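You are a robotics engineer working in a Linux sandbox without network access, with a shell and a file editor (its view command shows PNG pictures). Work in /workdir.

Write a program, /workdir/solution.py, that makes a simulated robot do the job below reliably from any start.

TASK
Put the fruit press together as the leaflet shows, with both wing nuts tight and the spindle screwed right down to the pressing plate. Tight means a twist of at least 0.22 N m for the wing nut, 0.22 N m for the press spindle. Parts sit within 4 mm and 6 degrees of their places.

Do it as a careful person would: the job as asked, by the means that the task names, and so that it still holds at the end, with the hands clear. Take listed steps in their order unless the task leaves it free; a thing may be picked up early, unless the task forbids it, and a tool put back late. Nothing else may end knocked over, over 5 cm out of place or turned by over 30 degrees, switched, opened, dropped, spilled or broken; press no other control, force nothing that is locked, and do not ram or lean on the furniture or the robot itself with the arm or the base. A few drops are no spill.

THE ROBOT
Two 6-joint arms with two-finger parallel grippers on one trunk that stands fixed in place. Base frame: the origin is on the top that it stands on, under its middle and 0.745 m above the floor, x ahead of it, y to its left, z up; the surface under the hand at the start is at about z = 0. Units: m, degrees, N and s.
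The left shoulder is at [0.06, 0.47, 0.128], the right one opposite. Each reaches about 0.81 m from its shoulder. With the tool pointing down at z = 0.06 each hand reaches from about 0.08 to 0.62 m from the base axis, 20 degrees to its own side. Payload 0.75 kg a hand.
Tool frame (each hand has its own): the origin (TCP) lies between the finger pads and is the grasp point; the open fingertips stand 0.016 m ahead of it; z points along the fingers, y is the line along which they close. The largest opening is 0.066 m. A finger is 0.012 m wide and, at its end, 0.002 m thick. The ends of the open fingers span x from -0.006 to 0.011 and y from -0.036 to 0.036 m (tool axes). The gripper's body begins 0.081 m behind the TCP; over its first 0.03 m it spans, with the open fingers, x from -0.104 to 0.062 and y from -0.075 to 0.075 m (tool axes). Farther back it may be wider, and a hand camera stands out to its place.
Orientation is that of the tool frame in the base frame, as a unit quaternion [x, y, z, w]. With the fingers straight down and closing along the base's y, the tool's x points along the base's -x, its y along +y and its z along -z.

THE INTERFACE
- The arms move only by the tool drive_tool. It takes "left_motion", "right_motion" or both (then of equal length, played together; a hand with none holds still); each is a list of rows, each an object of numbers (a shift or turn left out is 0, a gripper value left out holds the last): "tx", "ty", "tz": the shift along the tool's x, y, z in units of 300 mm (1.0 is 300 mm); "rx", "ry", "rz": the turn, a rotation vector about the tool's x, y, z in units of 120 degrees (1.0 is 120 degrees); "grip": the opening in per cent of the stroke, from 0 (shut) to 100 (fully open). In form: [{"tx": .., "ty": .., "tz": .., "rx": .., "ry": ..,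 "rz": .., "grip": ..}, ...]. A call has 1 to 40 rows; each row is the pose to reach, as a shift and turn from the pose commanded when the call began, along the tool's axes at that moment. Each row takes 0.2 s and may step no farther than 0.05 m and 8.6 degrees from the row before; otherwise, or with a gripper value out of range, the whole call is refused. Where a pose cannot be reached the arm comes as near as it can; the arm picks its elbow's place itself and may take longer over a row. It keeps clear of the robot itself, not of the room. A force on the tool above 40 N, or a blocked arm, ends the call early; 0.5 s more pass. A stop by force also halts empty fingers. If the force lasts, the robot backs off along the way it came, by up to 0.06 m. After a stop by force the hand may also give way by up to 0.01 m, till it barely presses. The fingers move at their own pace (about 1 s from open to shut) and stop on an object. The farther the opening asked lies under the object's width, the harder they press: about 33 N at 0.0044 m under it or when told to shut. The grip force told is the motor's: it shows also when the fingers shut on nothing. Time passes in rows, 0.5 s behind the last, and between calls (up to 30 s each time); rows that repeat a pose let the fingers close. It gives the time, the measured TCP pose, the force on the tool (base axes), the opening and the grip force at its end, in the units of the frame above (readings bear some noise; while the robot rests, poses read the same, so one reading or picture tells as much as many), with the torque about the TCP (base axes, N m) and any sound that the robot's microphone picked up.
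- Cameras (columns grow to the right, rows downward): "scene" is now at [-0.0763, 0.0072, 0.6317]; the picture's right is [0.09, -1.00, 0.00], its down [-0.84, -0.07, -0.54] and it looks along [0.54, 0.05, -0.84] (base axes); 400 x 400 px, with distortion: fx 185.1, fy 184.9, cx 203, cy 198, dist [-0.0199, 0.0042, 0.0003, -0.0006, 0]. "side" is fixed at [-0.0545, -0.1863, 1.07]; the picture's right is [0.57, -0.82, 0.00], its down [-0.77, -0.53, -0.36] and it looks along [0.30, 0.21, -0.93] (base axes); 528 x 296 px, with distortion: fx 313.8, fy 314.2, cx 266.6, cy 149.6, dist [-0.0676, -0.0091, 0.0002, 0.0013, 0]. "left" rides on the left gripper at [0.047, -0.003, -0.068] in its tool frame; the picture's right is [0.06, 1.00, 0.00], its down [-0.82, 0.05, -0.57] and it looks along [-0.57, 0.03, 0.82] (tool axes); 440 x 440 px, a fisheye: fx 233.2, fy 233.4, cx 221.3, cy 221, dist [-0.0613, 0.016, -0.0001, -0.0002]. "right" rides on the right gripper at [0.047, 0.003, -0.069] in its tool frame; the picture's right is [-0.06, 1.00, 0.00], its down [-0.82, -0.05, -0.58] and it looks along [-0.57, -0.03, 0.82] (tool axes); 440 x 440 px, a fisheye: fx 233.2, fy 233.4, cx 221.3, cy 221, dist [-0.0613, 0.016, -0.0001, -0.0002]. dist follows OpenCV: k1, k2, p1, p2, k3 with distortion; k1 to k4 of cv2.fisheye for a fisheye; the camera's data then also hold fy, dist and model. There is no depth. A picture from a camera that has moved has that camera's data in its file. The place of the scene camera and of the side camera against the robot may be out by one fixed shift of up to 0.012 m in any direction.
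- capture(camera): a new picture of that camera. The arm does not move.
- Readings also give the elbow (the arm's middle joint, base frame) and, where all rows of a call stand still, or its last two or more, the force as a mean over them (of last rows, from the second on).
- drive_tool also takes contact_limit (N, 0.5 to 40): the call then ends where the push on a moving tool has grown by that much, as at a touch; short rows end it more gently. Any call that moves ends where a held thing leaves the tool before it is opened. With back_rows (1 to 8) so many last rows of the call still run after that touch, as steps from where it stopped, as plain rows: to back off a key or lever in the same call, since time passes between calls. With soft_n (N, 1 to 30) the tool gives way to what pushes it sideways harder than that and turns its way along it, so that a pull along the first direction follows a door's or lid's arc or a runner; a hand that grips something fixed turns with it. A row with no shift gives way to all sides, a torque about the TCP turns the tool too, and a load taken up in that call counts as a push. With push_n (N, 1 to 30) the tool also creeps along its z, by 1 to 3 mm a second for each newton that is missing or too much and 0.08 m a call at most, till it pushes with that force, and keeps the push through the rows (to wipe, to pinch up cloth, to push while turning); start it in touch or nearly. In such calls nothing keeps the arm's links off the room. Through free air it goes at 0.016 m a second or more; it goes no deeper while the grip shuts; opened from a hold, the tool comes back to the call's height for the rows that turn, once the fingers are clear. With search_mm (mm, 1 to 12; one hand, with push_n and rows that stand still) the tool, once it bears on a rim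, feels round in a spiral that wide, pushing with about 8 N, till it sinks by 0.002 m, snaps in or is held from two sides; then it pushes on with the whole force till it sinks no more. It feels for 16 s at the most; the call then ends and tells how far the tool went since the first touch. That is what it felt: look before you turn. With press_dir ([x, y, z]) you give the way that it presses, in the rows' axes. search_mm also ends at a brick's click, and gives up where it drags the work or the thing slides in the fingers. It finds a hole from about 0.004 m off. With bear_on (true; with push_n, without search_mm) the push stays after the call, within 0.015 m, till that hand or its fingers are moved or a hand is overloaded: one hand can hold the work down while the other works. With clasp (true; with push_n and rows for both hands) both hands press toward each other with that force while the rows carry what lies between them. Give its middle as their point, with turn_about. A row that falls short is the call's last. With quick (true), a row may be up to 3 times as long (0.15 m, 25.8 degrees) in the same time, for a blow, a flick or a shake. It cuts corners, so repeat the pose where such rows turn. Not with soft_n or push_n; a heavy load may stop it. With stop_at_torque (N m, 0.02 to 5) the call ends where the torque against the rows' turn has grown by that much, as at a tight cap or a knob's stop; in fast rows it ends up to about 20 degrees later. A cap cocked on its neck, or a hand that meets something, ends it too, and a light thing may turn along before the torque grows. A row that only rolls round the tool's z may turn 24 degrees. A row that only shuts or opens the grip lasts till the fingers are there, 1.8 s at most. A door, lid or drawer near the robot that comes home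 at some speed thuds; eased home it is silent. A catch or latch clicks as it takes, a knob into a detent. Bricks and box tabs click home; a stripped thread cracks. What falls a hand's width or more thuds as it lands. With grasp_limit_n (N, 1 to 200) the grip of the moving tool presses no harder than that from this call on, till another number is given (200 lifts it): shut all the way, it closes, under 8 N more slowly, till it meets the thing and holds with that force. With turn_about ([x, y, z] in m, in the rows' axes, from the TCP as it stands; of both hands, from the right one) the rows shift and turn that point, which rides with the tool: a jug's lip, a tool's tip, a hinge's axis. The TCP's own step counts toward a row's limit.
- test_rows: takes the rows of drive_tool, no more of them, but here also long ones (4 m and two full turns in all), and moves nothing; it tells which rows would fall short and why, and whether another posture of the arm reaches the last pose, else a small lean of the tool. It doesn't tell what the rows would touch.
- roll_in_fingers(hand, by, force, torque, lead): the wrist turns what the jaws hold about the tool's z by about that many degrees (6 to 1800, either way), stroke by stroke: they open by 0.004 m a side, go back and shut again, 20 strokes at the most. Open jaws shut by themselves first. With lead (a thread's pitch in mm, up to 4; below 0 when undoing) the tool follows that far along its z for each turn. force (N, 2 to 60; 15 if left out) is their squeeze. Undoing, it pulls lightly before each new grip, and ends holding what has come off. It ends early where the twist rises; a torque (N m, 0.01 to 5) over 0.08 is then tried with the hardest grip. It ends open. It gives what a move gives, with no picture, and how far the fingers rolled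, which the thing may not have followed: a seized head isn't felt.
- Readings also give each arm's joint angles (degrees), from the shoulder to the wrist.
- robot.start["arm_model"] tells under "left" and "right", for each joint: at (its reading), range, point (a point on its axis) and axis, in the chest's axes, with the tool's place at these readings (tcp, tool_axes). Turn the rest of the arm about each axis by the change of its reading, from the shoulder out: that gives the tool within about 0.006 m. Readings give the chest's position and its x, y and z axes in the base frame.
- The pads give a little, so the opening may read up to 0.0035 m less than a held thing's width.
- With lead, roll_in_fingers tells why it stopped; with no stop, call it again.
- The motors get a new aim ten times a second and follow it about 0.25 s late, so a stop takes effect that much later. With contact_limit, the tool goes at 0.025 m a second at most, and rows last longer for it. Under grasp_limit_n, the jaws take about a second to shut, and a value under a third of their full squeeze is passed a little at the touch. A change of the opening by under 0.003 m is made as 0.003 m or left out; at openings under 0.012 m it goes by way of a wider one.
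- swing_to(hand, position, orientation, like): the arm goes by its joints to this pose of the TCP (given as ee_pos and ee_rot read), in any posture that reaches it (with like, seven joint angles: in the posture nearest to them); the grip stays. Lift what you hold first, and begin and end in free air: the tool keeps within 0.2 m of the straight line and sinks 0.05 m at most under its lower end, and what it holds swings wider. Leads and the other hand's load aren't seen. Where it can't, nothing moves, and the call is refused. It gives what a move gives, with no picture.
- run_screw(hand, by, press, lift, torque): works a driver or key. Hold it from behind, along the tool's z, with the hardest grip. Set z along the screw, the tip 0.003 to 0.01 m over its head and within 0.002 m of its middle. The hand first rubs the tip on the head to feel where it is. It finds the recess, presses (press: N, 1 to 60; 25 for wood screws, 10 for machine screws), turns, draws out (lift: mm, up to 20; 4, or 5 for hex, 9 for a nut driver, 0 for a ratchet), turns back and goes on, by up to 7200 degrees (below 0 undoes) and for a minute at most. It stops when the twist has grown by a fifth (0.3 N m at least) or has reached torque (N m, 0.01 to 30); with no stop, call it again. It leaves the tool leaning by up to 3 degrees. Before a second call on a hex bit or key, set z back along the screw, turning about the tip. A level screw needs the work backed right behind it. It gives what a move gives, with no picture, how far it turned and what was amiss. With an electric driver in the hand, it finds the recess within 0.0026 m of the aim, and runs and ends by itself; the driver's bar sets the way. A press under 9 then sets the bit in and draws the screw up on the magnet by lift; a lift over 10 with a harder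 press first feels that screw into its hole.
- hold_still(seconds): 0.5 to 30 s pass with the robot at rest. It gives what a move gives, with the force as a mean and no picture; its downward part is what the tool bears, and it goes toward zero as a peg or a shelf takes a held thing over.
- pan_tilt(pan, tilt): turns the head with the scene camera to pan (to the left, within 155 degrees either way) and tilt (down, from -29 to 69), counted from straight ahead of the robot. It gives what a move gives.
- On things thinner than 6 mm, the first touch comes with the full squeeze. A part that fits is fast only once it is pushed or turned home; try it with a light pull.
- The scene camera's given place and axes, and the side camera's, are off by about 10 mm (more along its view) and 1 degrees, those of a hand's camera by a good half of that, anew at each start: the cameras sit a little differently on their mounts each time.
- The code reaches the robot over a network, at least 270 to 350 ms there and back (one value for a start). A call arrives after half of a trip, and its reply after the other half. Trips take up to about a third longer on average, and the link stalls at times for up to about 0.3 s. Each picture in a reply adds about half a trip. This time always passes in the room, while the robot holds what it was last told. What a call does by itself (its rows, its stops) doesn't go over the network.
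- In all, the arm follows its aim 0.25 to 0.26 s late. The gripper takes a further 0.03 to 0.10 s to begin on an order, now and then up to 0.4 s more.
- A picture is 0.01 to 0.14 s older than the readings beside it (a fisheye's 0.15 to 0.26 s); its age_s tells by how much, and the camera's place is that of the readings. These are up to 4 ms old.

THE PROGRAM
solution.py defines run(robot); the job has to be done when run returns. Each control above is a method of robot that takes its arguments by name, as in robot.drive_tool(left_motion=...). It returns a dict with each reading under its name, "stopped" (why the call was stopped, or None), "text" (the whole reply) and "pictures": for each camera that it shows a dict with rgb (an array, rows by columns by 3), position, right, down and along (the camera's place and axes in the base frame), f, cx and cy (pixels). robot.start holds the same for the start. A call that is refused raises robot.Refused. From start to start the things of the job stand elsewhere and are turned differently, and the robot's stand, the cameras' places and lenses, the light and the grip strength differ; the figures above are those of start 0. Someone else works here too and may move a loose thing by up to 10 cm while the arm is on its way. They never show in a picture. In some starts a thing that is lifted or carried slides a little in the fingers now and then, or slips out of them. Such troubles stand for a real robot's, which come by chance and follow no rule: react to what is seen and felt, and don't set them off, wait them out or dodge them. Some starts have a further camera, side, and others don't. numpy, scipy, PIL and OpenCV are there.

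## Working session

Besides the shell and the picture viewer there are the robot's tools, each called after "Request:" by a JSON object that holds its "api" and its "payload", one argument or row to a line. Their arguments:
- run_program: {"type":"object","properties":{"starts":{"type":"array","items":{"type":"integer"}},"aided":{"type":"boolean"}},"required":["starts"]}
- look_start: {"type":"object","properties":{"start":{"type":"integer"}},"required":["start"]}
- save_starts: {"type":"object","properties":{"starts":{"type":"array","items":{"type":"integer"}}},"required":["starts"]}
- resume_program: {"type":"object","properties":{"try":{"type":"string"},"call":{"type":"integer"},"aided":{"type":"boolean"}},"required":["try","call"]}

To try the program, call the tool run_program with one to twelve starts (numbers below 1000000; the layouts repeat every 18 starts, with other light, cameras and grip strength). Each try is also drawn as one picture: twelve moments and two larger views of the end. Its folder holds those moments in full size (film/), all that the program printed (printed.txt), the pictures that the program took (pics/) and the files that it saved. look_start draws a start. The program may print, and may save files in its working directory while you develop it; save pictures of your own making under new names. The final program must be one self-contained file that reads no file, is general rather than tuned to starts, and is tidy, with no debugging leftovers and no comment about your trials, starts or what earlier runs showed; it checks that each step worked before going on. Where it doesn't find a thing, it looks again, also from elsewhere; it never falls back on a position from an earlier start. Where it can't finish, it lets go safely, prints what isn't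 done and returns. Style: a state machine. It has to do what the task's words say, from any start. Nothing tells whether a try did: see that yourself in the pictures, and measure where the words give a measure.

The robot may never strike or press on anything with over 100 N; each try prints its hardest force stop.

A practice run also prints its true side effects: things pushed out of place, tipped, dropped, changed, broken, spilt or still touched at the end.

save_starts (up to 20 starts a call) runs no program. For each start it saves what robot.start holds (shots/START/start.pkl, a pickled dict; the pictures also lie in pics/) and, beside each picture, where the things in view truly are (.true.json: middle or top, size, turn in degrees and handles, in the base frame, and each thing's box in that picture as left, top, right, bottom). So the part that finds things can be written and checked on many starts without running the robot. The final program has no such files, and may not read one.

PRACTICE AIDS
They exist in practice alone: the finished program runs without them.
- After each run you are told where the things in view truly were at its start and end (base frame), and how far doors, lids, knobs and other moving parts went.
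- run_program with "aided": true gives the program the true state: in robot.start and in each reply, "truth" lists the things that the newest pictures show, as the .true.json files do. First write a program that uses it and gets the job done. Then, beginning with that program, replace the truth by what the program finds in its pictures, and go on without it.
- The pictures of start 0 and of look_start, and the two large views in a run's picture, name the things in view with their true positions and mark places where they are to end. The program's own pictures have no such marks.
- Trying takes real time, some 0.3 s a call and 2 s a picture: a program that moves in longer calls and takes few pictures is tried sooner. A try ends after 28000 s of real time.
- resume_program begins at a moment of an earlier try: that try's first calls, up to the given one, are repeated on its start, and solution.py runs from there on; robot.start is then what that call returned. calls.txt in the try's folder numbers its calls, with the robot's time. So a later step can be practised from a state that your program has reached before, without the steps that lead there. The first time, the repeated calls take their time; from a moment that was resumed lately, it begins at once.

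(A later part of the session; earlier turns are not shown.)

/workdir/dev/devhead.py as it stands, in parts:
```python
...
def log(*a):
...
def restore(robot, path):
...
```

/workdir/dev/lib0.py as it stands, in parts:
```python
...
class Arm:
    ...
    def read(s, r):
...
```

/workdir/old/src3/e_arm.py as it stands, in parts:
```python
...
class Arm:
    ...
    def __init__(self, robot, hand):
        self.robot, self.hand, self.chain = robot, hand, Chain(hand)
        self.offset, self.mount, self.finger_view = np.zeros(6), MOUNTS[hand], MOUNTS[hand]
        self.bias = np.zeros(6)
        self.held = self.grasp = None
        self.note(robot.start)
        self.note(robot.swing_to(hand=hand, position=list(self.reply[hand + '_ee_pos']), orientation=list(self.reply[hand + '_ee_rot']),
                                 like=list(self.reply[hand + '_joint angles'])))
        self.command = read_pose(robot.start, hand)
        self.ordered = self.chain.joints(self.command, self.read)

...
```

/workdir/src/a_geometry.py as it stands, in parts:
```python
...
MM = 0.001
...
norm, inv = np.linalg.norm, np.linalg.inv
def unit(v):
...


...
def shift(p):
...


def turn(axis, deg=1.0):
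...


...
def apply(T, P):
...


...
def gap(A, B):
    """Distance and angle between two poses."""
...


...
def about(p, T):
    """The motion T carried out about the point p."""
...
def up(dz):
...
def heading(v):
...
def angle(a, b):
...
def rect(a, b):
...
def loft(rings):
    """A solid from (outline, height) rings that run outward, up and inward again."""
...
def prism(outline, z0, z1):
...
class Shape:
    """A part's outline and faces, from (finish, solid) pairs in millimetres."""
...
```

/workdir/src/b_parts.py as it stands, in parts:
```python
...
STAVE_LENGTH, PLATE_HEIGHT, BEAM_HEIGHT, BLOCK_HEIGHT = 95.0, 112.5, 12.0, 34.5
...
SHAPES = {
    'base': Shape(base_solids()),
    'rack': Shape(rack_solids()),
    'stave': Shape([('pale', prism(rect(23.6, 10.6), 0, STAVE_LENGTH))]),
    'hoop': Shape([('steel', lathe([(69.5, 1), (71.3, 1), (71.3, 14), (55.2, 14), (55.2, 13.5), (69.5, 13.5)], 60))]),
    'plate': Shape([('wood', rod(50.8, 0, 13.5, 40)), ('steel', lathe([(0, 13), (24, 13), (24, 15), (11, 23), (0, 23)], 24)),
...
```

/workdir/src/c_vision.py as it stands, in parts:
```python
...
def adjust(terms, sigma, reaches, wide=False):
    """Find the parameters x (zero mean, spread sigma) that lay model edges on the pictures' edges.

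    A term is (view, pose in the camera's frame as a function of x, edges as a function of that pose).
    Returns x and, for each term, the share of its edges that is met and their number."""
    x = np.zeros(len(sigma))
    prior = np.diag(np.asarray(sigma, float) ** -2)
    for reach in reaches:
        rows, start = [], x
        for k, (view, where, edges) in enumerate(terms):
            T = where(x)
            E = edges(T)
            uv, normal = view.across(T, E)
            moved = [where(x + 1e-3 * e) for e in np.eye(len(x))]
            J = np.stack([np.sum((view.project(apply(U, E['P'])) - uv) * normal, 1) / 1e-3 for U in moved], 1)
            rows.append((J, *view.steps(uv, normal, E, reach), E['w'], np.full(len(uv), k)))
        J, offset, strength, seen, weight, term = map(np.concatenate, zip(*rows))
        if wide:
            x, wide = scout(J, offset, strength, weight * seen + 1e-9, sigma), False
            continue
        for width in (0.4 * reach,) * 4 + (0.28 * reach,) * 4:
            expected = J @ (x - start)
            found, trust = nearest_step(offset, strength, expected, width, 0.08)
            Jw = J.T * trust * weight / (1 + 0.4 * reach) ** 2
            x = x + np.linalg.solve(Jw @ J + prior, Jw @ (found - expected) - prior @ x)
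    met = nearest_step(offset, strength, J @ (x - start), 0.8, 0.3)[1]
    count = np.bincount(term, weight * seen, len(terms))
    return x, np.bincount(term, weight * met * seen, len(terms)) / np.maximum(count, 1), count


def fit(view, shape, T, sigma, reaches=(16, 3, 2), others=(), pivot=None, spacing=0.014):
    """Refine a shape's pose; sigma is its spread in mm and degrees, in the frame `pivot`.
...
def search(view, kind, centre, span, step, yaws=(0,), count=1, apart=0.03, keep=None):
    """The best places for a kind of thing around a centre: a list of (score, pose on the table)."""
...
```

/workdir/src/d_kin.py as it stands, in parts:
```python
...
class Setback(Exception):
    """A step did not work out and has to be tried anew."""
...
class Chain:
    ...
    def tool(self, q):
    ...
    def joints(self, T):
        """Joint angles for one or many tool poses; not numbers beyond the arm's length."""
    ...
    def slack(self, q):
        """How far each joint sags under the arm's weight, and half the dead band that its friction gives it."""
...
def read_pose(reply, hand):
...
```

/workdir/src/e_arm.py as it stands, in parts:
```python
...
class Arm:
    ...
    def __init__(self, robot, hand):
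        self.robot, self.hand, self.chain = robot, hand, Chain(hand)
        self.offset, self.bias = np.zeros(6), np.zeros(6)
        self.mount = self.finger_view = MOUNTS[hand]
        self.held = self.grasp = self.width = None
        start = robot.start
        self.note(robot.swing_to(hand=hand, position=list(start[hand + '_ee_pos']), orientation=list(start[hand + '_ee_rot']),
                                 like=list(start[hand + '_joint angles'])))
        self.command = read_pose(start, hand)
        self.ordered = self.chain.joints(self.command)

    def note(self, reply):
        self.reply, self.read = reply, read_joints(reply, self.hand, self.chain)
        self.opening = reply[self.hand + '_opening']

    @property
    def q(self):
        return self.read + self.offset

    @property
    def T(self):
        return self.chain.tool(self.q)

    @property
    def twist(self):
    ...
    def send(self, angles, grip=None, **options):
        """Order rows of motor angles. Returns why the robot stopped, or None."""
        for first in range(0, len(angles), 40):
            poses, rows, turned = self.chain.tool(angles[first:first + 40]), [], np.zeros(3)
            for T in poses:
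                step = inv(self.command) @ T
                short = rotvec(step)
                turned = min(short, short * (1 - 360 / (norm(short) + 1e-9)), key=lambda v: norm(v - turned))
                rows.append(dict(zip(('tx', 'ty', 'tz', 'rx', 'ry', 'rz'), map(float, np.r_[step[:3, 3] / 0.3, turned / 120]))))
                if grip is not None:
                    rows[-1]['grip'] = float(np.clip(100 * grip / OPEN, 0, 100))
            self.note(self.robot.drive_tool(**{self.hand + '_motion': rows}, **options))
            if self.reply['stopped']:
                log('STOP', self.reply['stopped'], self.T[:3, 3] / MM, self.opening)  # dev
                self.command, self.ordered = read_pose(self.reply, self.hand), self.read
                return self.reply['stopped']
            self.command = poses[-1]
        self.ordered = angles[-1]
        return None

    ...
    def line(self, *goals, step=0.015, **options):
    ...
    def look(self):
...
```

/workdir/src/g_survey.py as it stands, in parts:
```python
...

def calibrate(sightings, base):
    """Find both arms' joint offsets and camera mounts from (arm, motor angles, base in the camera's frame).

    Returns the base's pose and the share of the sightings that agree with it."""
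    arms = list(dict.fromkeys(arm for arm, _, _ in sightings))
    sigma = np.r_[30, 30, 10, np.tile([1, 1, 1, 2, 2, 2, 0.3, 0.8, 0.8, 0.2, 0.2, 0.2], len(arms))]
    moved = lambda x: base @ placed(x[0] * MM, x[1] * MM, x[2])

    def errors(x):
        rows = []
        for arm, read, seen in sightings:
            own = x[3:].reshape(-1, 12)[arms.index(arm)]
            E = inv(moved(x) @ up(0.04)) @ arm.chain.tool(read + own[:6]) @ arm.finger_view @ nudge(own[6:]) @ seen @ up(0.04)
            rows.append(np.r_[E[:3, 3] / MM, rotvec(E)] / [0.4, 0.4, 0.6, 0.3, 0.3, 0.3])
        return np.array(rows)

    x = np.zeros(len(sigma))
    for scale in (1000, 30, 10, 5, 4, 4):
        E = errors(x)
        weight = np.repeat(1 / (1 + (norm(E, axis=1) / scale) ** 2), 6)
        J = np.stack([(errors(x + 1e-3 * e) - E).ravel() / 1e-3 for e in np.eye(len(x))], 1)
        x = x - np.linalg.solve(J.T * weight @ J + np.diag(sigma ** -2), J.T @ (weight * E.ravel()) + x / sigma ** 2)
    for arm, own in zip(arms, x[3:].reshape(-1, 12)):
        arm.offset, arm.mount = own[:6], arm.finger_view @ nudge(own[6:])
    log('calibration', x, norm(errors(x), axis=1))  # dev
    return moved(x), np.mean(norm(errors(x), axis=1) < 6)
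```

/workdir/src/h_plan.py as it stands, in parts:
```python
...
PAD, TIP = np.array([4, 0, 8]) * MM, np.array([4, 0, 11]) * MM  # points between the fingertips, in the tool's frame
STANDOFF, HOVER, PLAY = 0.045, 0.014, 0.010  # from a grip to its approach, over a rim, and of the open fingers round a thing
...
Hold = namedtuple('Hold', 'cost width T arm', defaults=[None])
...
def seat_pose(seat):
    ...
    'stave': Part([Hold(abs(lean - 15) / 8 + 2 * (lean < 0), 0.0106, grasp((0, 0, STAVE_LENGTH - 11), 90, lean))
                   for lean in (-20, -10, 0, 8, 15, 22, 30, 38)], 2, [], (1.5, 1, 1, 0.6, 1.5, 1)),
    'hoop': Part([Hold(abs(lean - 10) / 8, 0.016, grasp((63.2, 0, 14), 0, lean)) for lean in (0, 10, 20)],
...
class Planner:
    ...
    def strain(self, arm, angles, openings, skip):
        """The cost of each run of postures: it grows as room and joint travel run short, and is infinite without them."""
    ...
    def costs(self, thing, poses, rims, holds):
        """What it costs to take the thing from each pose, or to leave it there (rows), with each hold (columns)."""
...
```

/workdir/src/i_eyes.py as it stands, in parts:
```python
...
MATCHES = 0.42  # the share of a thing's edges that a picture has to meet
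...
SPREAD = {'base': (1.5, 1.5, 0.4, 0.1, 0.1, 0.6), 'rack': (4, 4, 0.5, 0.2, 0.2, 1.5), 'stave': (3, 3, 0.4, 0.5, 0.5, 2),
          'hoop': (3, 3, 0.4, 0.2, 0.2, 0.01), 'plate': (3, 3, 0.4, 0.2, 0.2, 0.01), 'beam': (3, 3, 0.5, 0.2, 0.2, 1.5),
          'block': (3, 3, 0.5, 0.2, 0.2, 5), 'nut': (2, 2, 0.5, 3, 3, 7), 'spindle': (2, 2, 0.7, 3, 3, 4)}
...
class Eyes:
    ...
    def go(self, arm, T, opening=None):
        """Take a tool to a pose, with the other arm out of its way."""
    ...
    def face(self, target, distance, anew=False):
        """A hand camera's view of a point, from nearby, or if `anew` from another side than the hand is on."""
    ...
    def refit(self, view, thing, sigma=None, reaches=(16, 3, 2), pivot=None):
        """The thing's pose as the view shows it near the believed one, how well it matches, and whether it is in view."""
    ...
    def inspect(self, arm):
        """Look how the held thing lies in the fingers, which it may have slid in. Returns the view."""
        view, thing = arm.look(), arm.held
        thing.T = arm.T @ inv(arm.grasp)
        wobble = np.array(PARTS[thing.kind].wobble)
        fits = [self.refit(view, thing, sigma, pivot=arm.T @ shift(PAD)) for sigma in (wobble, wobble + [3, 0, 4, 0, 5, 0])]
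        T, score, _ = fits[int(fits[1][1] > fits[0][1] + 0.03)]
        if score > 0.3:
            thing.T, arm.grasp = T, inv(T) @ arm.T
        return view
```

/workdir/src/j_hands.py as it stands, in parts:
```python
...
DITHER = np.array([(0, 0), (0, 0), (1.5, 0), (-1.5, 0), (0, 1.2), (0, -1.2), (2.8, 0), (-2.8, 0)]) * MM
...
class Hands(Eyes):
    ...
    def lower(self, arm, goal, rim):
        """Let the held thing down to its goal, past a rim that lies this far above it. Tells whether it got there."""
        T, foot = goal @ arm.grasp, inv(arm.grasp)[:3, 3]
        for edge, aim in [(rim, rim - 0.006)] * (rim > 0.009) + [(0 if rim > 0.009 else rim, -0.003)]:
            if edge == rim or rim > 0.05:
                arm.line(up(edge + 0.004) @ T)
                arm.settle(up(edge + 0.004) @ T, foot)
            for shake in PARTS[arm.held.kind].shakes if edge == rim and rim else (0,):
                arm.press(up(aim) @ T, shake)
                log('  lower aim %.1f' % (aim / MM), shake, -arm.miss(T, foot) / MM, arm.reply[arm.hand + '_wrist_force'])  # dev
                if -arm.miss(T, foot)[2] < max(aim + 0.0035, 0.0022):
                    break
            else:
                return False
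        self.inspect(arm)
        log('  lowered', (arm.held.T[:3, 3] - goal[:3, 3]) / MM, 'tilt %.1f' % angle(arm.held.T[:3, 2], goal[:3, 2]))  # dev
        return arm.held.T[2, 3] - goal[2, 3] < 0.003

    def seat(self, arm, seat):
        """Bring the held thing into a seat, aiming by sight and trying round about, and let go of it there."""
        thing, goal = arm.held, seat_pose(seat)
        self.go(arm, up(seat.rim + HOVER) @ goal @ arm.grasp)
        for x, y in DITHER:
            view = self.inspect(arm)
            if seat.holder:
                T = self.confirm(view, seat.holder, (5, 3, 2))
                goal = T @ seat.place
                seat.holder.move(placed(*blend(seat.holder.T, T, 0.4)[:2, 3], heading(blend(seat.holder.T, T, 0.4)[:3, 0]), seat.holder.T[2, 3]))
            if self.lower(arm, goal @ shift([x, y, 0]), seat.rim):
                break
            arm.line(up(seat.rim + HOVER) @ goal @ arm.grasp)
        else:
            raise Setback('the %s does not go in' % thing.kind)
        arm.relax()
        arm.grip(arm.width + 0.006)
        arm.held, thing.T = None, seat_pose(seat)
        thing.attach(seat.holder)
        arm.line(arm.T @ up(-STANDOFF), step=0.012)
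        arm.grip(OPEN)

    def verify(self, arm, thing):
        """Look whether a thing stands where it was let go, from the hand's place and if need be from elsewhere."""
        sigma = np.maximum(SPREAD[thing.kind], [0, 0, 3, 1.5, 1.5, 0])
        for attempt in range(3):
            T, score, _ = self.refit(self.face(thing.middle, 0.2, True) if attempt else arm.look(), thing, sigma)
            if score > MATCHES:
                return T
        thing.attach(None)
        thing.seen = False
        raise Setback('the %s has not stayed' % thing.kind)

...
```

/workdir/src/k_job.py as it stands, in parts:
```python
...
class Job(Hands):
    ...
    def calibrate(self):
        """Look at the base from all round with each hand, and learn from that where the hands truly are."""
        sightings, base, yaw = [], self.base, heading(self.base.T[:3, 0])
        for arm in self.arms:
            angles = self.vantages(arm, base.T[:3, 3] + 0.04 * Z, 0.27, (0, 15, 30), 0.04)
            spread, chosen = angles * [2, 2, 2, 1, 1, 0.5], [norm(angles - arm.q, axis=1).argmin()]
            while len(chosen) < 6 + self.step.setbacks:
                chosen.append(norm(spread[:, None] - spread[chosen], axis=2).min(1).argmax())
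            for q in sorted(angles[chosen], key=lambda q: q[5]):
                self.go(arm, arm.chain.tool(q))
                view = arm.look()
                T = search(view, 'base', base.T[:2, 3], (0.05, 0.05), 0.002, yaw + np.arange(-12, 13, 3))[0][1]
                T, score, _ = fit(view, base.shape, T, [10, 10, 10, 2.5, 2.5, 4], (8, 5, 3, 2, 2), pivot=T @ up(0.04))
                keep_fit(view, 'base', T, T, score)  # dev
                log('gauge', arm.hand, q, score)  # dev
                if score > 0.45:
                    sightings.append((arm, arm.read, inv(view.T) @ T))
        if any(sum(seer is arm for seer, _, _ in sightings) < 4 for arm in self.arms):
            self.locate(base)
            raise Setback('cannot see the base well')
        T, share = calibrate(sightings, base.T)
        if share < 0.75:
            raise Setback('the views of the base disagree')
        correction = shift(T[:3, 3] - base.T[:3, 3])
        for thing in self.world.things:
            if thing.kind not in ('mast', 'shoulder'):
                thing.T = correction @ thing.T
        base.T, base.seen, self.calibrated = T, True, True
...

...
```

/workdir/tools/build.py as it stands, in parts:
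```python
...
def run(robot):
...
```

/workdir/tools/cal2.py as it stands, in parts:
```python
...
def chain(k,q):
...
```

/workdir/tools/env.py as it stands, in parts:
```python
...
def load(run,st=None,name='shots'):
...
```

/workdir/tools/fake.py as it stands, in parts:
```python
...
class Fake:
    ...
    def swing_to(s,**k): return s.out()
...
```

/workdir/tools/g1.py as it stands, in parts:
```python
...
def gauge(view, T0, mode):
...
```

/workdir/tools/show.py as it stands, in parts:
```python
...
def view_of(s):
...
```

View /workdir/v/a.png

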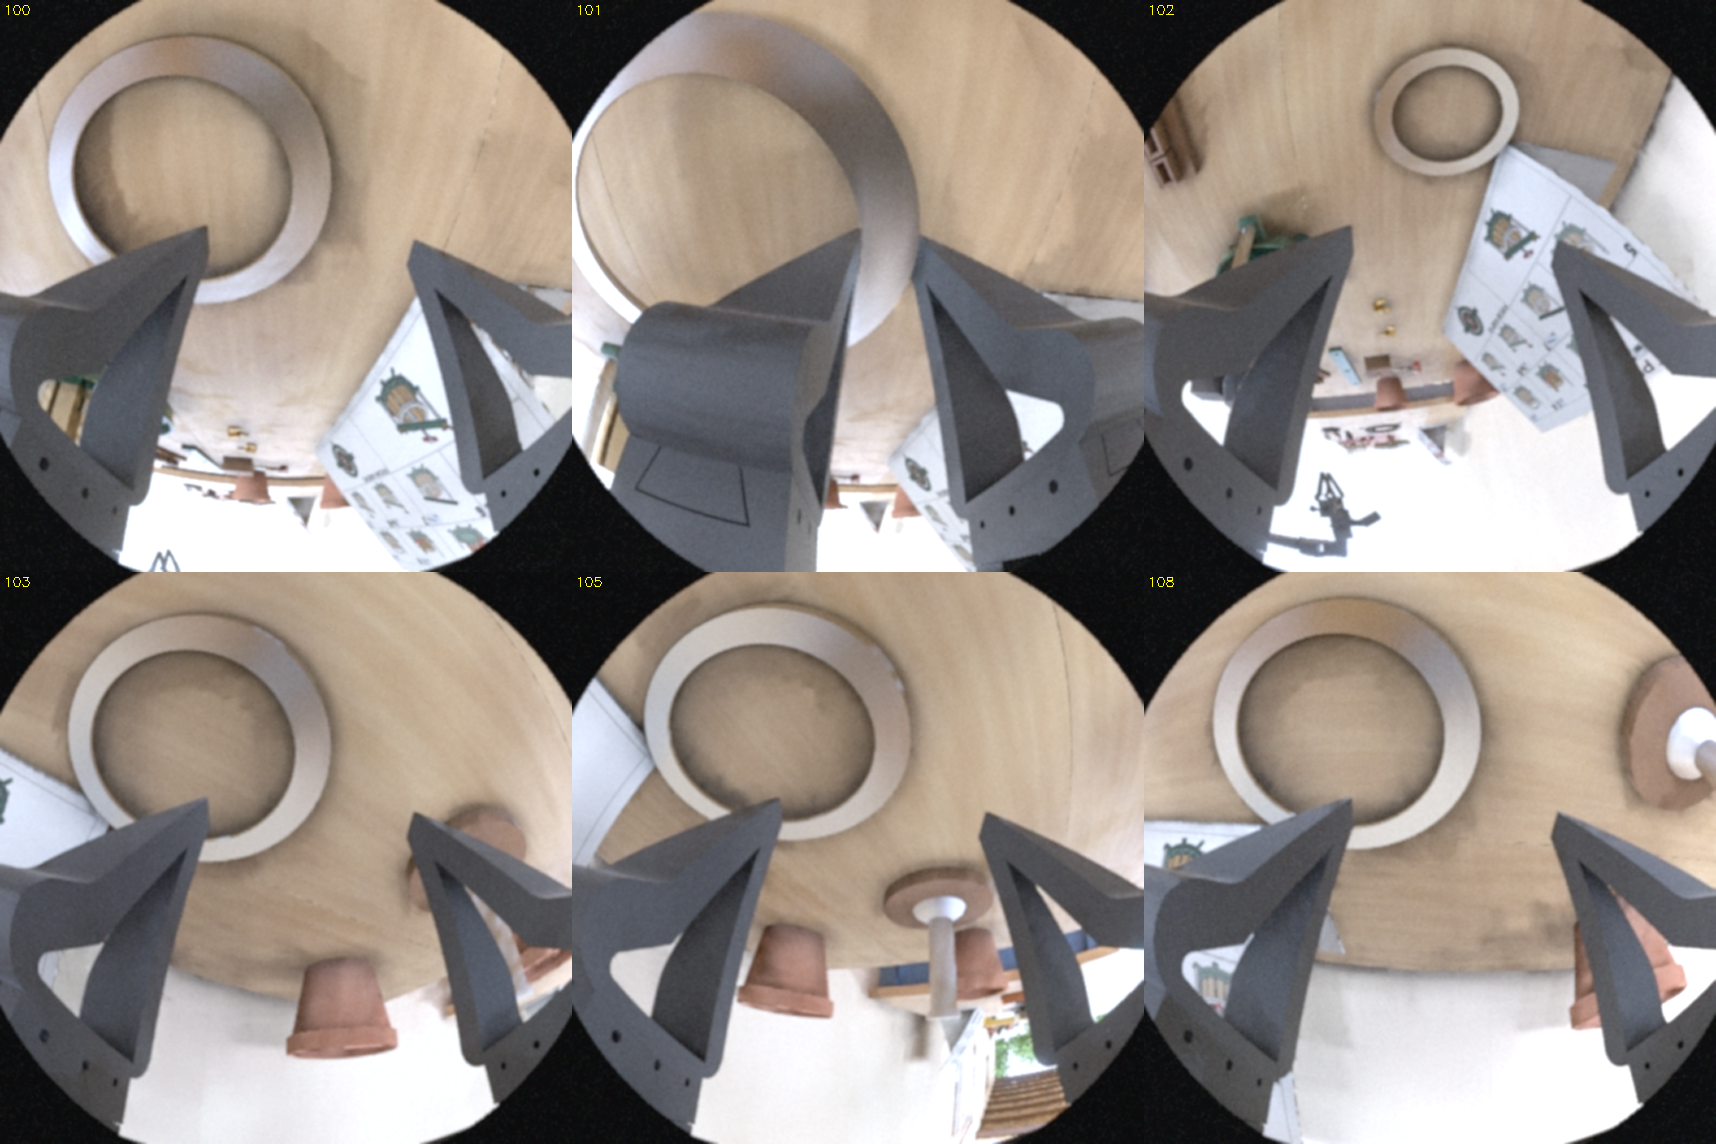

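```bash
cd /workdir
cat > tools/st3.py <<'EOF'
from show import *
rows=[]
for st in (0,3,4,9,15):
    S=load(14,st); placed_=[]
    for i,s in enumerate(S):
        F=s['fits']
        if len(F)==1 and F[0]['kind']=='stave' and s['open']>.05 and S[i-1]['open']<.02:
            v=view_of(s); T0=F[0]['T0']; out=[]
            base=[f['T'] for u in S[:i] for f in u['fits'] if f['kind']=='base'][-1]
            if norm(T0[:2,3]-base[:2,3])>.08: continue
            others=[(SHAPES['base'],base)]+[(SHAPES['stave'],T) for T in placed_ if gap(T,T0)[0]>.01]
            for dz in (0,.0165,-1):
                U=up(dz)@T0 if dz>=0 else base@turn(Z,60)@inv(base)@T0
                T,sc,n=fit(v,SHAPES['stave'],U,(.7,.7,.7,1,1,1.5),(5,3,2),others,shift(apply(U,[0,0,.0475])))
                out+=[sc,n]+([*(apply(T,[0,0,.095])-apply(U,[0,0,.095]))/MM] if dz==0 else [])
            placed_.append(T0); rows.append([st,i]+out)
print(np.array(rows))
EOF
python tools/st3.py
```

```text
[[  0.    73.     0.54  39.5    0.23   0.15  -0.13   0.39  39.     0.01  41.13]
 [  0.    77.     0.59  41.5   -0.29   0.06  -0.12   0.47  53.5    0.05  42.  ]
 [  0.   105.     0.63  42.5   -0.82   1.16  -0.38   0.41  47.     0.12  44.  ]
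 [  0.   115.     0.63  39.5   -0.16   0.84   0.11   0.48  44.     0.01  40.14]
 [  0.   119.     0.66  41.5   -0.03   0.96   0.22   0.48  50.5    0.06  43.  ]
 [  0.   123.     0.67  41.5   -1.1    1.49   0.6    0.45  48.     0.12  46.5 ]
 [  0.   128.     0.48  40.    -1.64  -0.08   0.04   0.55  45.     0.08  43.  ]
 [  3.    25.     0.59  41.5    0.58  -0.2    0.02   0.33  47.     0.07  42.5 ]
 [  3.    29.     0.63  41.5    0.8    0.08  -0.09   0.39  47.     0.08  42.5 ]
 [  3.    33.     0.63  41.5   -0.16   0.26  -0.17   0.42  47.     0.09  43.5 ]
 [  3.    37.     0.63  40.5   -0.34   0.67  -0.33   0.45  46.     0.01  42.  ]
 [  3.    41.     0.62  42.     0.18   0.4   -0.14   0.41  47.     0.09  43.5 ]
 [  3.    45.     0.65  41.5   -1.08   0.03  -0.27   0.39  48.     0.07  44.  ]
 [  3.    52.     0.65  40.    -0.62   0.3   -0.1    0.45  45.5    0.09  42.5 ]
 [  3.    56.     0.66  41.    -0.31  -0.24  -0.19   0.4   46.     0.1   42.  ]
 [  3.    64.     0.65  41.    -0.15  -1.02  -0.25   0.4   45.5    0.08  42.  ]
 [  3.    73.     0.61  34.5   -0.67  -0.48  -0.24   0.39  43.     0.2   37.5 ]
 [  3.    84.     0.57  37.    -0.31  -0.03  -0.07   0.35  42.5    0.45  38.  ]
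 [  4.    27.     0.55  41.     0.95   0.39  -0.28   0.36  52.5    0.01  43.  ]
 [  4.    31.     0.62  41.     1.18   0.47   0.01   0.45  53.5    0.05  43.  ]
 [  4.    35.     0.61  41.     0.47   0.8   -0.15   0.43  54.5    0.04  42.  ]
 [  4.    39.     0.62  35.     0.41   0.87   0.17   0.43  36.     0.02  37.  ]
 [  4.    51.     0.59  40.    -0.3    0.62  -0.06   0.45  53.5    0.04  42.  ]
 [  4.    55.     0.62  41.    -0.47   0.12  -0.13   0.31  54.5    0.09  38.5 ]
 [  4.    70.     0.62  38.    -0.79  -0.16  -0.12   0.35  40.5    0.01  39.  ]
 [  4.    74.     0.65  40.    -1.71  -2.2   -0.34   0.27  45.5    0.07  41.5 ]
 [  4.    82.     0.67  40.    -0.71  -1.02  -0.3    0.32  45.5    0.06  41.  ]
 [  4.    86.     0.62  40.     0.06  -1.55  -0.36   0.37  45.5    0.07  41.  ]
 [  4.    90.     0.63  39.5    0.25  -1.91  -0.46   0.21  42.5    0.02  39.  ]
 [  4.    95.     0.52  40.     0.51  -0.78  -0.18   0.27  52.5    0.61  41.  ]
 [  4.    99.     0.56  36.    -0.08  -1.43  -0.38   0.33  41.     0.52  33.  ]
 [  9.    69.     0.54  40.     0.65  -0.5    0.33   0.37  42.     0.    41.  ]
 [  9.    75.     0.65  41.5   -0.04  -1.01   0.19   0.4   42.5    0.05  42.  ]
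 [  9.    79.     0.6   41.     0.71   0.2    0.06   0.36  42.5    0.07  42.5 ]
 [  9.    83.     0.58  40.5   -0.4    0.64  -0.36   0.43  41.     0.01  43.  ]
 [  9.    89.     0.67  41.     0.11   0.48  -0.09   0.43  45.5    0.01  43.  ]
 [  9.    93.     0.64  37.     0.39   0.11  -0.02   0.39  42.5    0.07  39.  ]
 [  9.   100.     0.53  42.5   -1.1   -0.8   -0.31   0.33  47.     0.1   45.5 ]
 [ 15.    97.     0.56  31.    -0.48   0.1   -0.5    0.51  33.     0.17  37.  ]
 [ 15.   102.     0.45  41.    -1.53  -0.2   -0.2    0.25  45.5    0.03  42.  ]]
```

```bash
cd /workdir; python - <<'EOF'
def sub(p,a,b,n=1):
    p='src/'+p; s=open(p).read(); assert s.count(a)>=1,(p,a); open(p,'w').write(s.replace(a,b))
sub('b_parts.py',"""    'stave': Shape([('pale', prism(rect(23.6, 10.6), 0, STAVE_LENGTH))]),""","""    'stave': Shape([('pale', loft([(rect(0, 0), 0), (rect(21.2, 8.6), 0), (rect(23.6, 10.6), 3), (rect(23.6, 10.6), STAVE_LENGTH),
                                   (rect(0, 0), STAVE_LENGTH)]))]),""")
sub('c_vision.py',"""        if wide:
            x, wide""","""        if not seen.any():
            return x, np.zeros(len(terms)), np.zeros(len(terms))
        if wide:
            x, wide""")
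sub('c_vision.py',"weight * seen + 1e-9, sigma)","weight * seen, sigma)")
# arm: resync after stops
sub('e_arm.py',"""        start = robot.start
        self.note(robot.swing_to(hand=hand, position=list(start[hand + '_ee_pos']), orientation=list(start[hand + '_ee_rot']),
                                 like=list(start[hand + '_joint angles'])))
        self.command = read_pose(start, hand)
        self.ordered = self.chain.joints(self.command)
""","""        self.note(robot.start)
        self.anchor()
""")
sub('e_arm.py',"""    @property
    def q(self):""","""    def anchor(self):
        \"\"\"Order the arm to stay where it is by an absolute pose: rows count from the commanded one, which is never read.\"\"\"
        self.command, self.ordered = read_pose(self.reply, self.hand), self.read
        angles = self.read + self.bias + self.chain.slack(self.q)[0]
        T = self.chain.tool(angles)
        with suppress(self.robot.Refused):
            self.note(self.robot.swing_to(hand=self.hand, position=T[:3, 3].tolist(), like=np.insert(self.read, 2, 0).tolist(),
                                          orientation=Rotation.from_matrix(T[:3, :3]).as_quat().tolist()))
            self.command, self.ordered = T, angles

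    @property
    def q(self):""")
sub('e_arm.py',"""            if self.reply['stopped']:
                log('STOP', self.reply['stopped'], self.T[:3, 3] / MM, self.opening)  # dev
                self.command, self.ordered = read_pose(self.reply, self.hand), self.read
                return self.reply['stopped']
""","""            stopped = self.reply['stopped']
            if stopped:
                log('STOP', stopped, self.T[:3, 3] / MM, self.opening, self.twist)  # dev
                self.anchor()
                log('  anchored', self.T[:3, 3] / MM, self.twist, self.reply['stopped'])  # dev
                return stopped
""")
# gauge
sub('g_survey.py',"""def calibrate(sightings, base):""","""def gauge(view, base):
    \"\"\"The base's pose as a camera sees it that may be well off its believed place, and how well it matches.\"\"\"
    fits = []
    for rise in (0, -0.016, 0.016):
        raised = copy.copy(view)
        raised.T = up(rise) @ view.T
        T = up(-rise) @ search(raised, 'base', base.T[:2, 3], (0.06, 0.06), 0.002, [heading(base.T[:3, 0])])[0][1]
        fits += [fit(view, base.shape, T @ turn(Z, yaw), (8, 8, 8, 2, 2, 4), (16, 6, 4, 3, 2), pivot=T @ up(0.04)) for yaw in (0, -7, 7)]
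    return max(fits, key=lambda found: found[1])[:2]


def calibrate(sightings, base):""")
sub('k_job.py',"""                T = search(view, 'base', base.T[:2, 3], (0.05, 0.05), 0.002, yaw + np.arange(-12, 13, 3))[0][1]
                T, score, _ = fit(view, base.shape, T, [10, 10, 10, 2.5, 2.5, 4], (8, 5, 3, 2, 2), pivot=T @ up(0.04))
""","""                T, score = gauge(view, base)
""")
sub('k_job.py',"sightings, base, yaw = [], self.base, heading(self.base.T[:3, 0])","sightings, base = [], self.base")
sub('k_job.py',"while len(chosen) < 6 + self.step.setbacks:","while len(chosen) < 6 + min(self.step.setbacks, 3):")
# in-hand
sub('h_plan.py',"2, [], (1.5, 1, 1, 0.6, 1.5, 1)),","2, [], (1.5, 1, 1, 0.6, 2.5, 1)),")
sub('i_eyes.py',"""        fits = [self.refit(view, thing, sigma, pivot=arm.T @ shift(PAD)) for sigma in (wobble, wobble + [3, 0, 4, 0, 5, 0])]
""","""        fits = [self.refit(view, thing, sigma, (24, 3, 2), arm.T @ shift(PAD)) for sigma in (wobble, wobble + [1.5, 0, 3, 0, 5, 0])]
""")
sub('j_hands.py',"""        return arm.held.T[2, 3] - goal[2, 3] < 0.003
""","""        return (apply(arm.held.T, arm.held.corners) - apply(goal, arm.held.corners))[:, 2].max() < max(0.003, min(0.4 * rim, 0.007))

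    def way_in(self, arm, seat):
        \"\"\"The held thing's poses on its way to a seat. A stave begins where its foot shows against the dish, clear of the others.\"\"\"
        goal = seat_pose(seat)
        for rise in (0.1, 0.085, 0.07) if arm.held.kind == 'stave' else ():
            inward = 0.025 * unit((seat.holder.T - goal)[:3, 3] * [1, 1, 0])
            way = [shift(inward) @ up(rise) @ goal, up(rise) @ goal, up(seat.rim + HOVER) @ goal]
            if np.isfinite(self.planner.strain(arm, arm.chain.joints(np.array([way]) @ arm.grasp), arm.width, [])[0]):
                return way
        return [up(seat.rim + HOVER) @ goal]
""")
sub('j_hands.py',"""        thing, goal = arm.held, seat_pose(seat)
        self.go(arm, up(seat.rim + HOVER) @ goal @ arm.grasp)
        for x, y in DITHER:
            view = self.inspect(arm)
            if seat.holder:""","""        thing, goal = arm.held, seat_pose(seat)
        self.go(arm, self.way_in(arm, seat)[0] @ arm.grasp)
        for x, y in DITHER:
            view = self.inspect(arm)
            if np.isinf(self.planner.costs(thing, [goal], [seat.rim], [Hold(0, arm.width, arm.grasp, arm)])[0, 0]):
                raise Setback('the %s has turned in the fingers' % thing.kind)
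            way = self.way_in(arm, seat)
            log('  way', len(way), (way[0][2, 3] - goal[2, 3]) / MM)  # dev
            if len(way) > 1:
                arm.line(*(T @ arm.grasp for T in way[1:]))
                view = arm.look()
            if seat.holder:""")
sub('j_hands.py',"""            arm.line(up(seat.rim + HOVER) @ goal @ arm.grasp)
        else:""","""            arm.line(*(T @ arm.grasp for T in self.way_in(arm, seat)[::-1]))
        else:""")
sub('j_hands.py',"""        sigma = np.maximum(SPREAD[thing.kind], [0, 0, 3, 1.5, 1.5, 0])
        for attempt in range(3):
            T, score, _ = self.refit(self.face(thing.middle, 0.2, True) if attempt else arm.look(), thing, sigma)
            if score > MATCHES:
                return T
""","""        stave = thing.kind == 'stave'
        sigma, reaches = ((0.7, 0.7, 0.7, 1, 1, 1.5), (5, 3, 2)) if stave else (np.maximum(SPREAD[thing.kind], [0, 0, 3, 1.5, 1.5, 0]), (16, 3, 2))
        for attempt in range(4):
            T, score, _ = self.refit(self.face(thing.middle, 0.2, True) if attempt else arm.look(), thing, sigma, reaches)
            if score > MATCHES - 0.05 * attempt:
                return thing.T if stave else T
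""")
EOF
cat tools/dry.py | head -60; cat tools/fake.py
```

```text
"""dry.py starts... : whole job against an ideal robot with perfect sight; shows plans and coding errors."""
exec(open('/workdir/tools/fake.py').read())
import io,json
def calibrate(s,b): return level(b),1
def fit(v,sh,T,*a,**k): return T,.7,100
def fit_mount(p,m,o): return m,1
_s=search
def search(v,kind,c,span,step,yaws=(0,),*a,**k): return _s(v,kind,c,span,step,yaws,*a,**k) if not v.fisheye else [(.9,placed(*c,yaws[len(yaws)//2]))]
Chain.slack=lambda s,q:(np.zeros(6),np.zeros(6))
class V:
    fisheye=True; dev=0
    def __init__(s,T): s.T=T
Arm.look=lambda s:V(s.T@s.mount)
def keep_fit(*a,**k): pass
def detect(s,view,thing,centre,span):
    if thing.kind in('nut','spindle') and not getattr(thing,'put',0):
        thing.put=1
        for _ in range(999):
            xy=rng.uniform([.4,-.35],[.55,.03]) if thing.kind=='nut' else s.world.all('block')[0].T[:2,3]+rng.uniform(-.11,.11,2) if s.world.all('block') else rng.uniform([.4,-.4],[.55,-.3])
            T=placed(*xy,rng.uniform(0,360))@PARTS[thing.kind].rests[0]
            if s.world.distance(apply(T,thing.skin()),.1,[thing]).min()>(.03 if thing.kind=='nut' else .001) and xy[0]<.57: break
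        thing.T=T
    return True
Eyes.detect=detect
_take,_screw,_grip,_swivel,_tighten=Hands.take,Hands.screw,Arm.grip,Arm.swivel,Hands.tighten
G={}
def take(s,t,h): G['w']=h.width-.001; _take(s,t,h)
def screw(s,t): G['w']=PARTS[t.kind].thread.width; G['t']=t; _screw(s,t)
def grip(s,o): _grip(s,o or G['w'])
def swivel(s,*a,**k): _swivel(s,*a,**k); t=G['t']; return t.T[2,3]-PARTS[t.kind].thread.end*MM<.001
def press(s,T,shake=0): s.follow(s.straight(T),free=False)
Hands.take,Hands.screw,Arm.grip,Arm.swivel,Hands.tighten=take,screw,grip,swivel,lambda *a:True
def checkpoint(*a): pass
def verify(s,arm,t): return t.T
Hands.verify=verify
for st in sys.argv[1:]:
    rng=np.random.default_rng(int(st)); LOG=open(f'/workdir/v/dry{st}.txt','w')
    r=Fake(int(st)); t=time.time(); run(r); print(st,'calls',r.n,'clock %.0f'%r.r['clock'],'cpu %.0f'%(time.time()-t),flush=True)
"""Dry run against an ideal robot with blank pictures from a start: catches coding errors."""
exec(open('/workdir/tools/env.py').read())
class Fake:
    class Refused(Exception): pass
    def __init__(s,st):
        s.start=pickle.load(open(f'/workdir/shots/{st}/start.pkl','rb')); s.r=dict(s.start); s.T={h:read_pose(s.r,h) for h in('left','right')}; s.n=0; s.r['stopped']=None
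    def out(s):
        for h,T in s.T.items():
            q=Chain(h).joints(T); s.r[h+'_ee_pos']=list(T[:3,3]); s.r[h+'_ee_rot']=list(Rotation.from_matrix(T[:3,:3]).as_quat()); s.r[h+'_joint angles']=list(np.insert(q,2,0))
        s.n+=1; return dict(s.r)
    def swing_to(s,**k): return s.out()
    def pan_tilt(s,**k): return s.out()
    def hold_still(s,**k): return s.out()
    def capture(s,camera): return dict(pictures=s.start['pictures'])
    def drive_tool(s,**k):
        for h in s.T:
            T0=s.T[h]
            for r in k.get(h+'_motion',[]):
                T=T0@shift([.3*r[a] for a in('tx','ty','tz')])@turn([120*r[a] for a in('rx','ry','rz')]); d,a=gap(s.T[h],T); assert d<.05 and a<8.6,(d,a); s.T[h]=T; s.r['clock']+=.2
                if 'grip' in r: s.r[h+'_opening']=r['grip']*.00066
        return s.out()
```

```bash
cd /workdir; sed -i 's/^def fit_mount(p,m,o): return m,1/def fit_mount(p,m,o): return m,1\ndef gauge(v,b): return b.T,.7/' tools/dry.py; (timeout 550 python tools/dry.py 0 1 2 3 4 5 6 7 8 > v/d1.txt 2>&1 &) ; timeout 550 python tools/dry.py 9 10 11 12 13 14 15 16 17; cat v/d1.txt; grep -h "  way" v/dry*.txt | sort | uniq -c; grep SETBACK v/dry*.txt | head -20
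```

```text
9 calls 498 clock 857 cpu 11
10 calls 511 clock 868 cpu 12
11 calls 512 clock 866 cpu 12
12 calls 512 clock 876 cpu 13
13 calls 512 clock 855 cpu 13
14 calls 500 clock 858 cpu 12
15 calls 515 clock 863 cpu 13
16 calls 500 clock 867 cpu 13
17 calls 500 clock 866 cpu 11
0 calls 512 clock 864 cpu 12
1 calls 513 clock 872 cpu 12
2 calls 498 clock 888 cpu 12
3 calls 513 clock 874 cpu 14
4 calls 512 clock 903 cpu 13
5 calls 523 clock 886 cpu 15
6 calls 494 clock 831 cpu 11
7 calls 502 clock 889 cpu 12
     17   way 1 113.0
     11   way 1 14.0
     51   way 1 18.0
     17   way 1 25.0
     19   way 1 30.5
     17   way 1 37.0
    157   way 3 100.0
     16   way 3 70.0
     23   way 3 85.0
```

```bash
cd /workdir; for f in 0 1 2 3 4 5 6 7 8 9 10 11 12 13 14 15 16 17; do echo -n "$f: "; grep -E "^PICK stave|  way" v/dry$f.txt | head -24 | awk '/PICK/{for(i=1;i<=NF;i++) if($i=="lean") printf "%s/", $(i+1)} /way/{printf "%d ", $3}'; echo; done
```

```text
0: 15/100 15/100 15/100 30/100 15/100 15/100 15/85 15/85 15/30 22/100 8/30 15/70 
1: 15/100 15/100 15/100 30/100 15/100 15/100 15/100 15/100 15/100 22/100 0/70 8/85 
2: 15/100 15/100 15/85 30/100 8/30 8/30 15/100 15/100 15/100 30/100 15/100 8/100 
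3: 15/100 15/100 15/100 30/100 15/100 15/100 15/100 15/100 15/30 22/100 8/70 15/85 
4: 22/30 15/100 15/100 30/100 15/70 0/30 15/100 15/100 15/100 30/100 15/85 8/100 
5: 22/70 15/100 15/100 30/100 15/85 0/30 15/100 15/100 15/100 30/85 15/85 8/100 
6: 22/30 15/85 15/100 30/100 15/30 0/30 15/100 15/100 15/100 30/70 15/70 8/100 
7: 15/100 15/100 15/100 30/100 15/100 15/100 15/100 15/100 15/70 22/100 22/100 15/100 
8: 22/85 15/100 15/100 30/100 15/30 30/100 15/100 15/100 15/100 30/85 15/100 8/100 
9: 22/85 15/100 15/100 30/100 15/30 0/30 15/100 15/100 15/100 30/85 15/85 8/100 
10: 38/100 15/70 15/100 30/100 15/30 0/30 15/100 15/100 15/100 30/85 15/85 8/100 
11: 15/100 15/100 15/100 30/100 15/85 8/30 15/100 15/100 15/100 30/100 15/100 8/100 
12: 22/85 15/100 15/100 30/100 15/70 0/70 15/100 15/100 15/100 30/100 15/100 8/100 
13: 15/100 15/100 15/100 30/100 15/100 15/100 15/100 15/100 15/70 22/100 8/85 15/100 
14: 15/100 15/100 15/100 30/100 15/100 15/100 15/100 15/100 15/100 22/100 22/70 8/70 
15: 15/100 15/100 15/100 30/100 15/100 15/100 15/100 15/100 15/100 30/30 8/85 8/100 
16: 15/100 15/100 15/100 30/100 15/100 15/100 15/100 15/100 15/100 30/85 8/85 8/100 
17: 22/70 15/100 15/100 30/100 15/70 0/30 15/100 15/100 15/100 30/100 15/100 8/100 
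```

```bash
cd /workdir; cat > tools/ed.py <<'EOF'
def sub(p,a,b):
    p='/workdir/src/'+p; s=open(p).read(); assert s.count(a)==1,(p,s.count(a),a); open(p,'w').write(s.replace(a,b))
EOF
python - <<'EOF'
import sys; sys.path.insert(0,'tools')
from ed import sub
sub('j_hands.py',"""        for rise in (0.1, 0.085, 0.07) if arm.held.kind == 'stave' else ():
            inward = 0.025 * unit((seat.holder.T - goal)[:3, 3] * [1, 1, 0])
            way = [shift(inward) @ up(rise) @ goal, up(rise) @ goal, up(seat.rim + HOVER) @ goal]
""","""        for lean in (0, 5, 10, 15) if arm.held.kind == 'stave' else ():
            high = up(0.1) @ about(goal[:3, 3], turn(unit(np.cross(Z, arm.chain.shoulder - goal[:3, 3])), lean)) @ goal
            way = [shift(0.025 * unit((seat.holder.T - goal)[:3, 3] * [1, 1, 0])) @ high, high, up(seat.rim + HOVER) @ goal]
""")
sub('j_hands.py',"log('  way', len(way), (way[0][2, 3] - goal[2, 3]) / MM)","log('  way', len(way), round(angle(way[0][:3, 2], Z)))")
EOF
(timeout 550 python tools/dry.py 0 1 2 3 4 5 6 7 8 > v/d1.txt 2>&1 &) ; timeout 550 python tools/dry.py 9 10 11 12 13 14 15 16 17 >v/d2.txt; sleep 15; grep -h "  way" v/dry*.txt | sort | uniq -c; grep SETBACK v/dry*.txt | head -20;  for f in 0 2 4 6 10 15; do echo -n "$f: "; grep -E "^PICK stave|  way" v/dry$f.txt | head -24 | awk '/PICK/{for(i=1;i<=NF;i++) if($i=="lean") printf "%s/", $(i+1)} /way/{printf "%d:%d ", $2,$3}'; echo; done
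```

```text
    114   way 1 0
      6   way 1 90
    158   way 3 0
      5   way 3 10
     53   way 3 5
0: 15/3:0 15/3:0 15/3:0 30/3:0 15/3:0 15/3:0 15/3:5 15/3:5 15/3:5 22/3:0 8/3:5 15/3:5 
2: 15/3:0 15/3:0 15/3:5 30/3:0 8/3:10 8/3:10 15/3:0 15/3:0 15/3:0 30/3:0 15/3:0 8/3:0 
4: 22/3:5 15/3:0 15/3:0 30/3:0 15/3:5 0/3:5 15/3:0 15/3:0 15/3:0 30/3:0 15/3:5 8/3:0 
6: 22/3:5 15/3:5 15/3:0 30/3:0 15/3:5 0/3:10 15/3:0 15/3:0 15/3:0 30/3:5 15/3:5 8/3:0 
10: 38/3:0 15/3:5 15/3:0 30/3:0 15/3:5 0/3:10 15/3:0 15/3:0 15/3:0 30/3:5 15/3:5 8/3:0 
15: 15/3:0 15/3:0 15/3:0 30/3:0 15/3:0 15/3:0 15/3:0 15/3:0 15/3:0 30/3:5 8/3:5 8/3:0 
```

```bash
cd /workdir; cat > tools/res.sh <<'EOF'
#!/bin/bash
# res.sh RUNDIR cpname : build a dev program that resumes from a checkpoint
cd /workdir; echo "def run(robot): restore(robot, '$1/cp_$2.pkl').run()" > dev/res.py; python tools/build.py res; grep "CHECKPOINT $2 " runs/$1/log.txt
EOF
chmod +x tools/res.sh; tools/res.sh 014_start4 hoop
```

```text
1712 lines
CHECKPOINT hoop call 483 clock 774.9
```

Request:
{"api": "resume_program", "payload": {
  "try": "014_start4",
  "call": 483
}}

```text
start 4: the program ran to its end; ended at 2319 s after 849 calls; force stops 0; side effects: none; picture: runs/015_start4/film.png
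truly, at the start (base frame, m): press stave middle [0.233, 0.352, 0.06], turned -88.0 degrees; press stave middle [0.235, 0.312, 0.06], turned -88.0 degrees; press stave middle [0.236, 0.272, 0.06], turned -88.0 degrees; press stave middle [0.238, 0.232, 0.06], turned -88.0 degrees; press stave middle [0.239, 0.192, 0.06], turned -88.0 degrees; press stave middle [0.241, 0.152, 0.06], turned -88.0 degrees; press stave middle [0.204, -0.267, 0.06], turned -66.0 degrees; press stave middle [0.221, -0.303, 0.06], turned -66.0 degrees; press stave middle [0.237, -0.34, 0.06], turned -66.0 degrees; press stave middle [0.254, -0.376, 0.06], turned -66.0 degrees; press stave middle [0.27, -0.412, 0.06], turned -66.0 degrees; press stave middle [0.287, -0.449, 0.06], turned -66.0 degrees; press hoop middle [0.462, 0.18, 0.007], turned 99.0 degrees; pressing plate middle [0.506, 0.358, 0.056], turned -14.0 degrees; press beam middle [0.367, -0.43, 0.006], turned -86.0 degrees; wing nut middle [0.466, -0.161, 0.009], turned 107.0 degrees
truly, at the end (base frame, m): press stave middle [0.38, -0.051, 0.074], turned 90.0 degrees; press stave middle [0.372, -0.021, 0.074], turned 120.0 degrees; press stave middle [0.351, 0.002, 0.074], turned 150.0 degrees; press stave middle [0.29, 0.002, 0.074], turned -150.0 degrees; press stave middle [0.268, -0.02, 0.074], turned 60.0 degrees; press stave middle [0.32, 0.01, 0.074], turned 179.0 degrees; press stave middle [0.371, -0.081, 0.074], turned 60.0 degrees; press stave middle [0.35, -0.103, 0.074], turned 30.0 degrees; press stave middle [0.319, -0.111, 0.074], turned 0.0 degrees; press stave middle [0.289, -0.102, 0.074], turned 150.0 degrees; press stave middle [0.267, -0.08, 0.074], turned -61.0 degrees; press stave middle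 [0.259, -0.05, 0.074], turned -90.0 degrees; press hoop middle [0.318, -0.049, 0.117], turned 27.0 degrees; pressing plate middle [0.318, -0.05, 0.082], turned 16.0 degrees; press beam middle [0.32, -0.05, 0.156], turned -91.0 degrees; wing nut middle [0.32, 0.055, 0.174], turned -164.0 degrees
Stopped: the spindle is not where it was. Not done: spindle.
```

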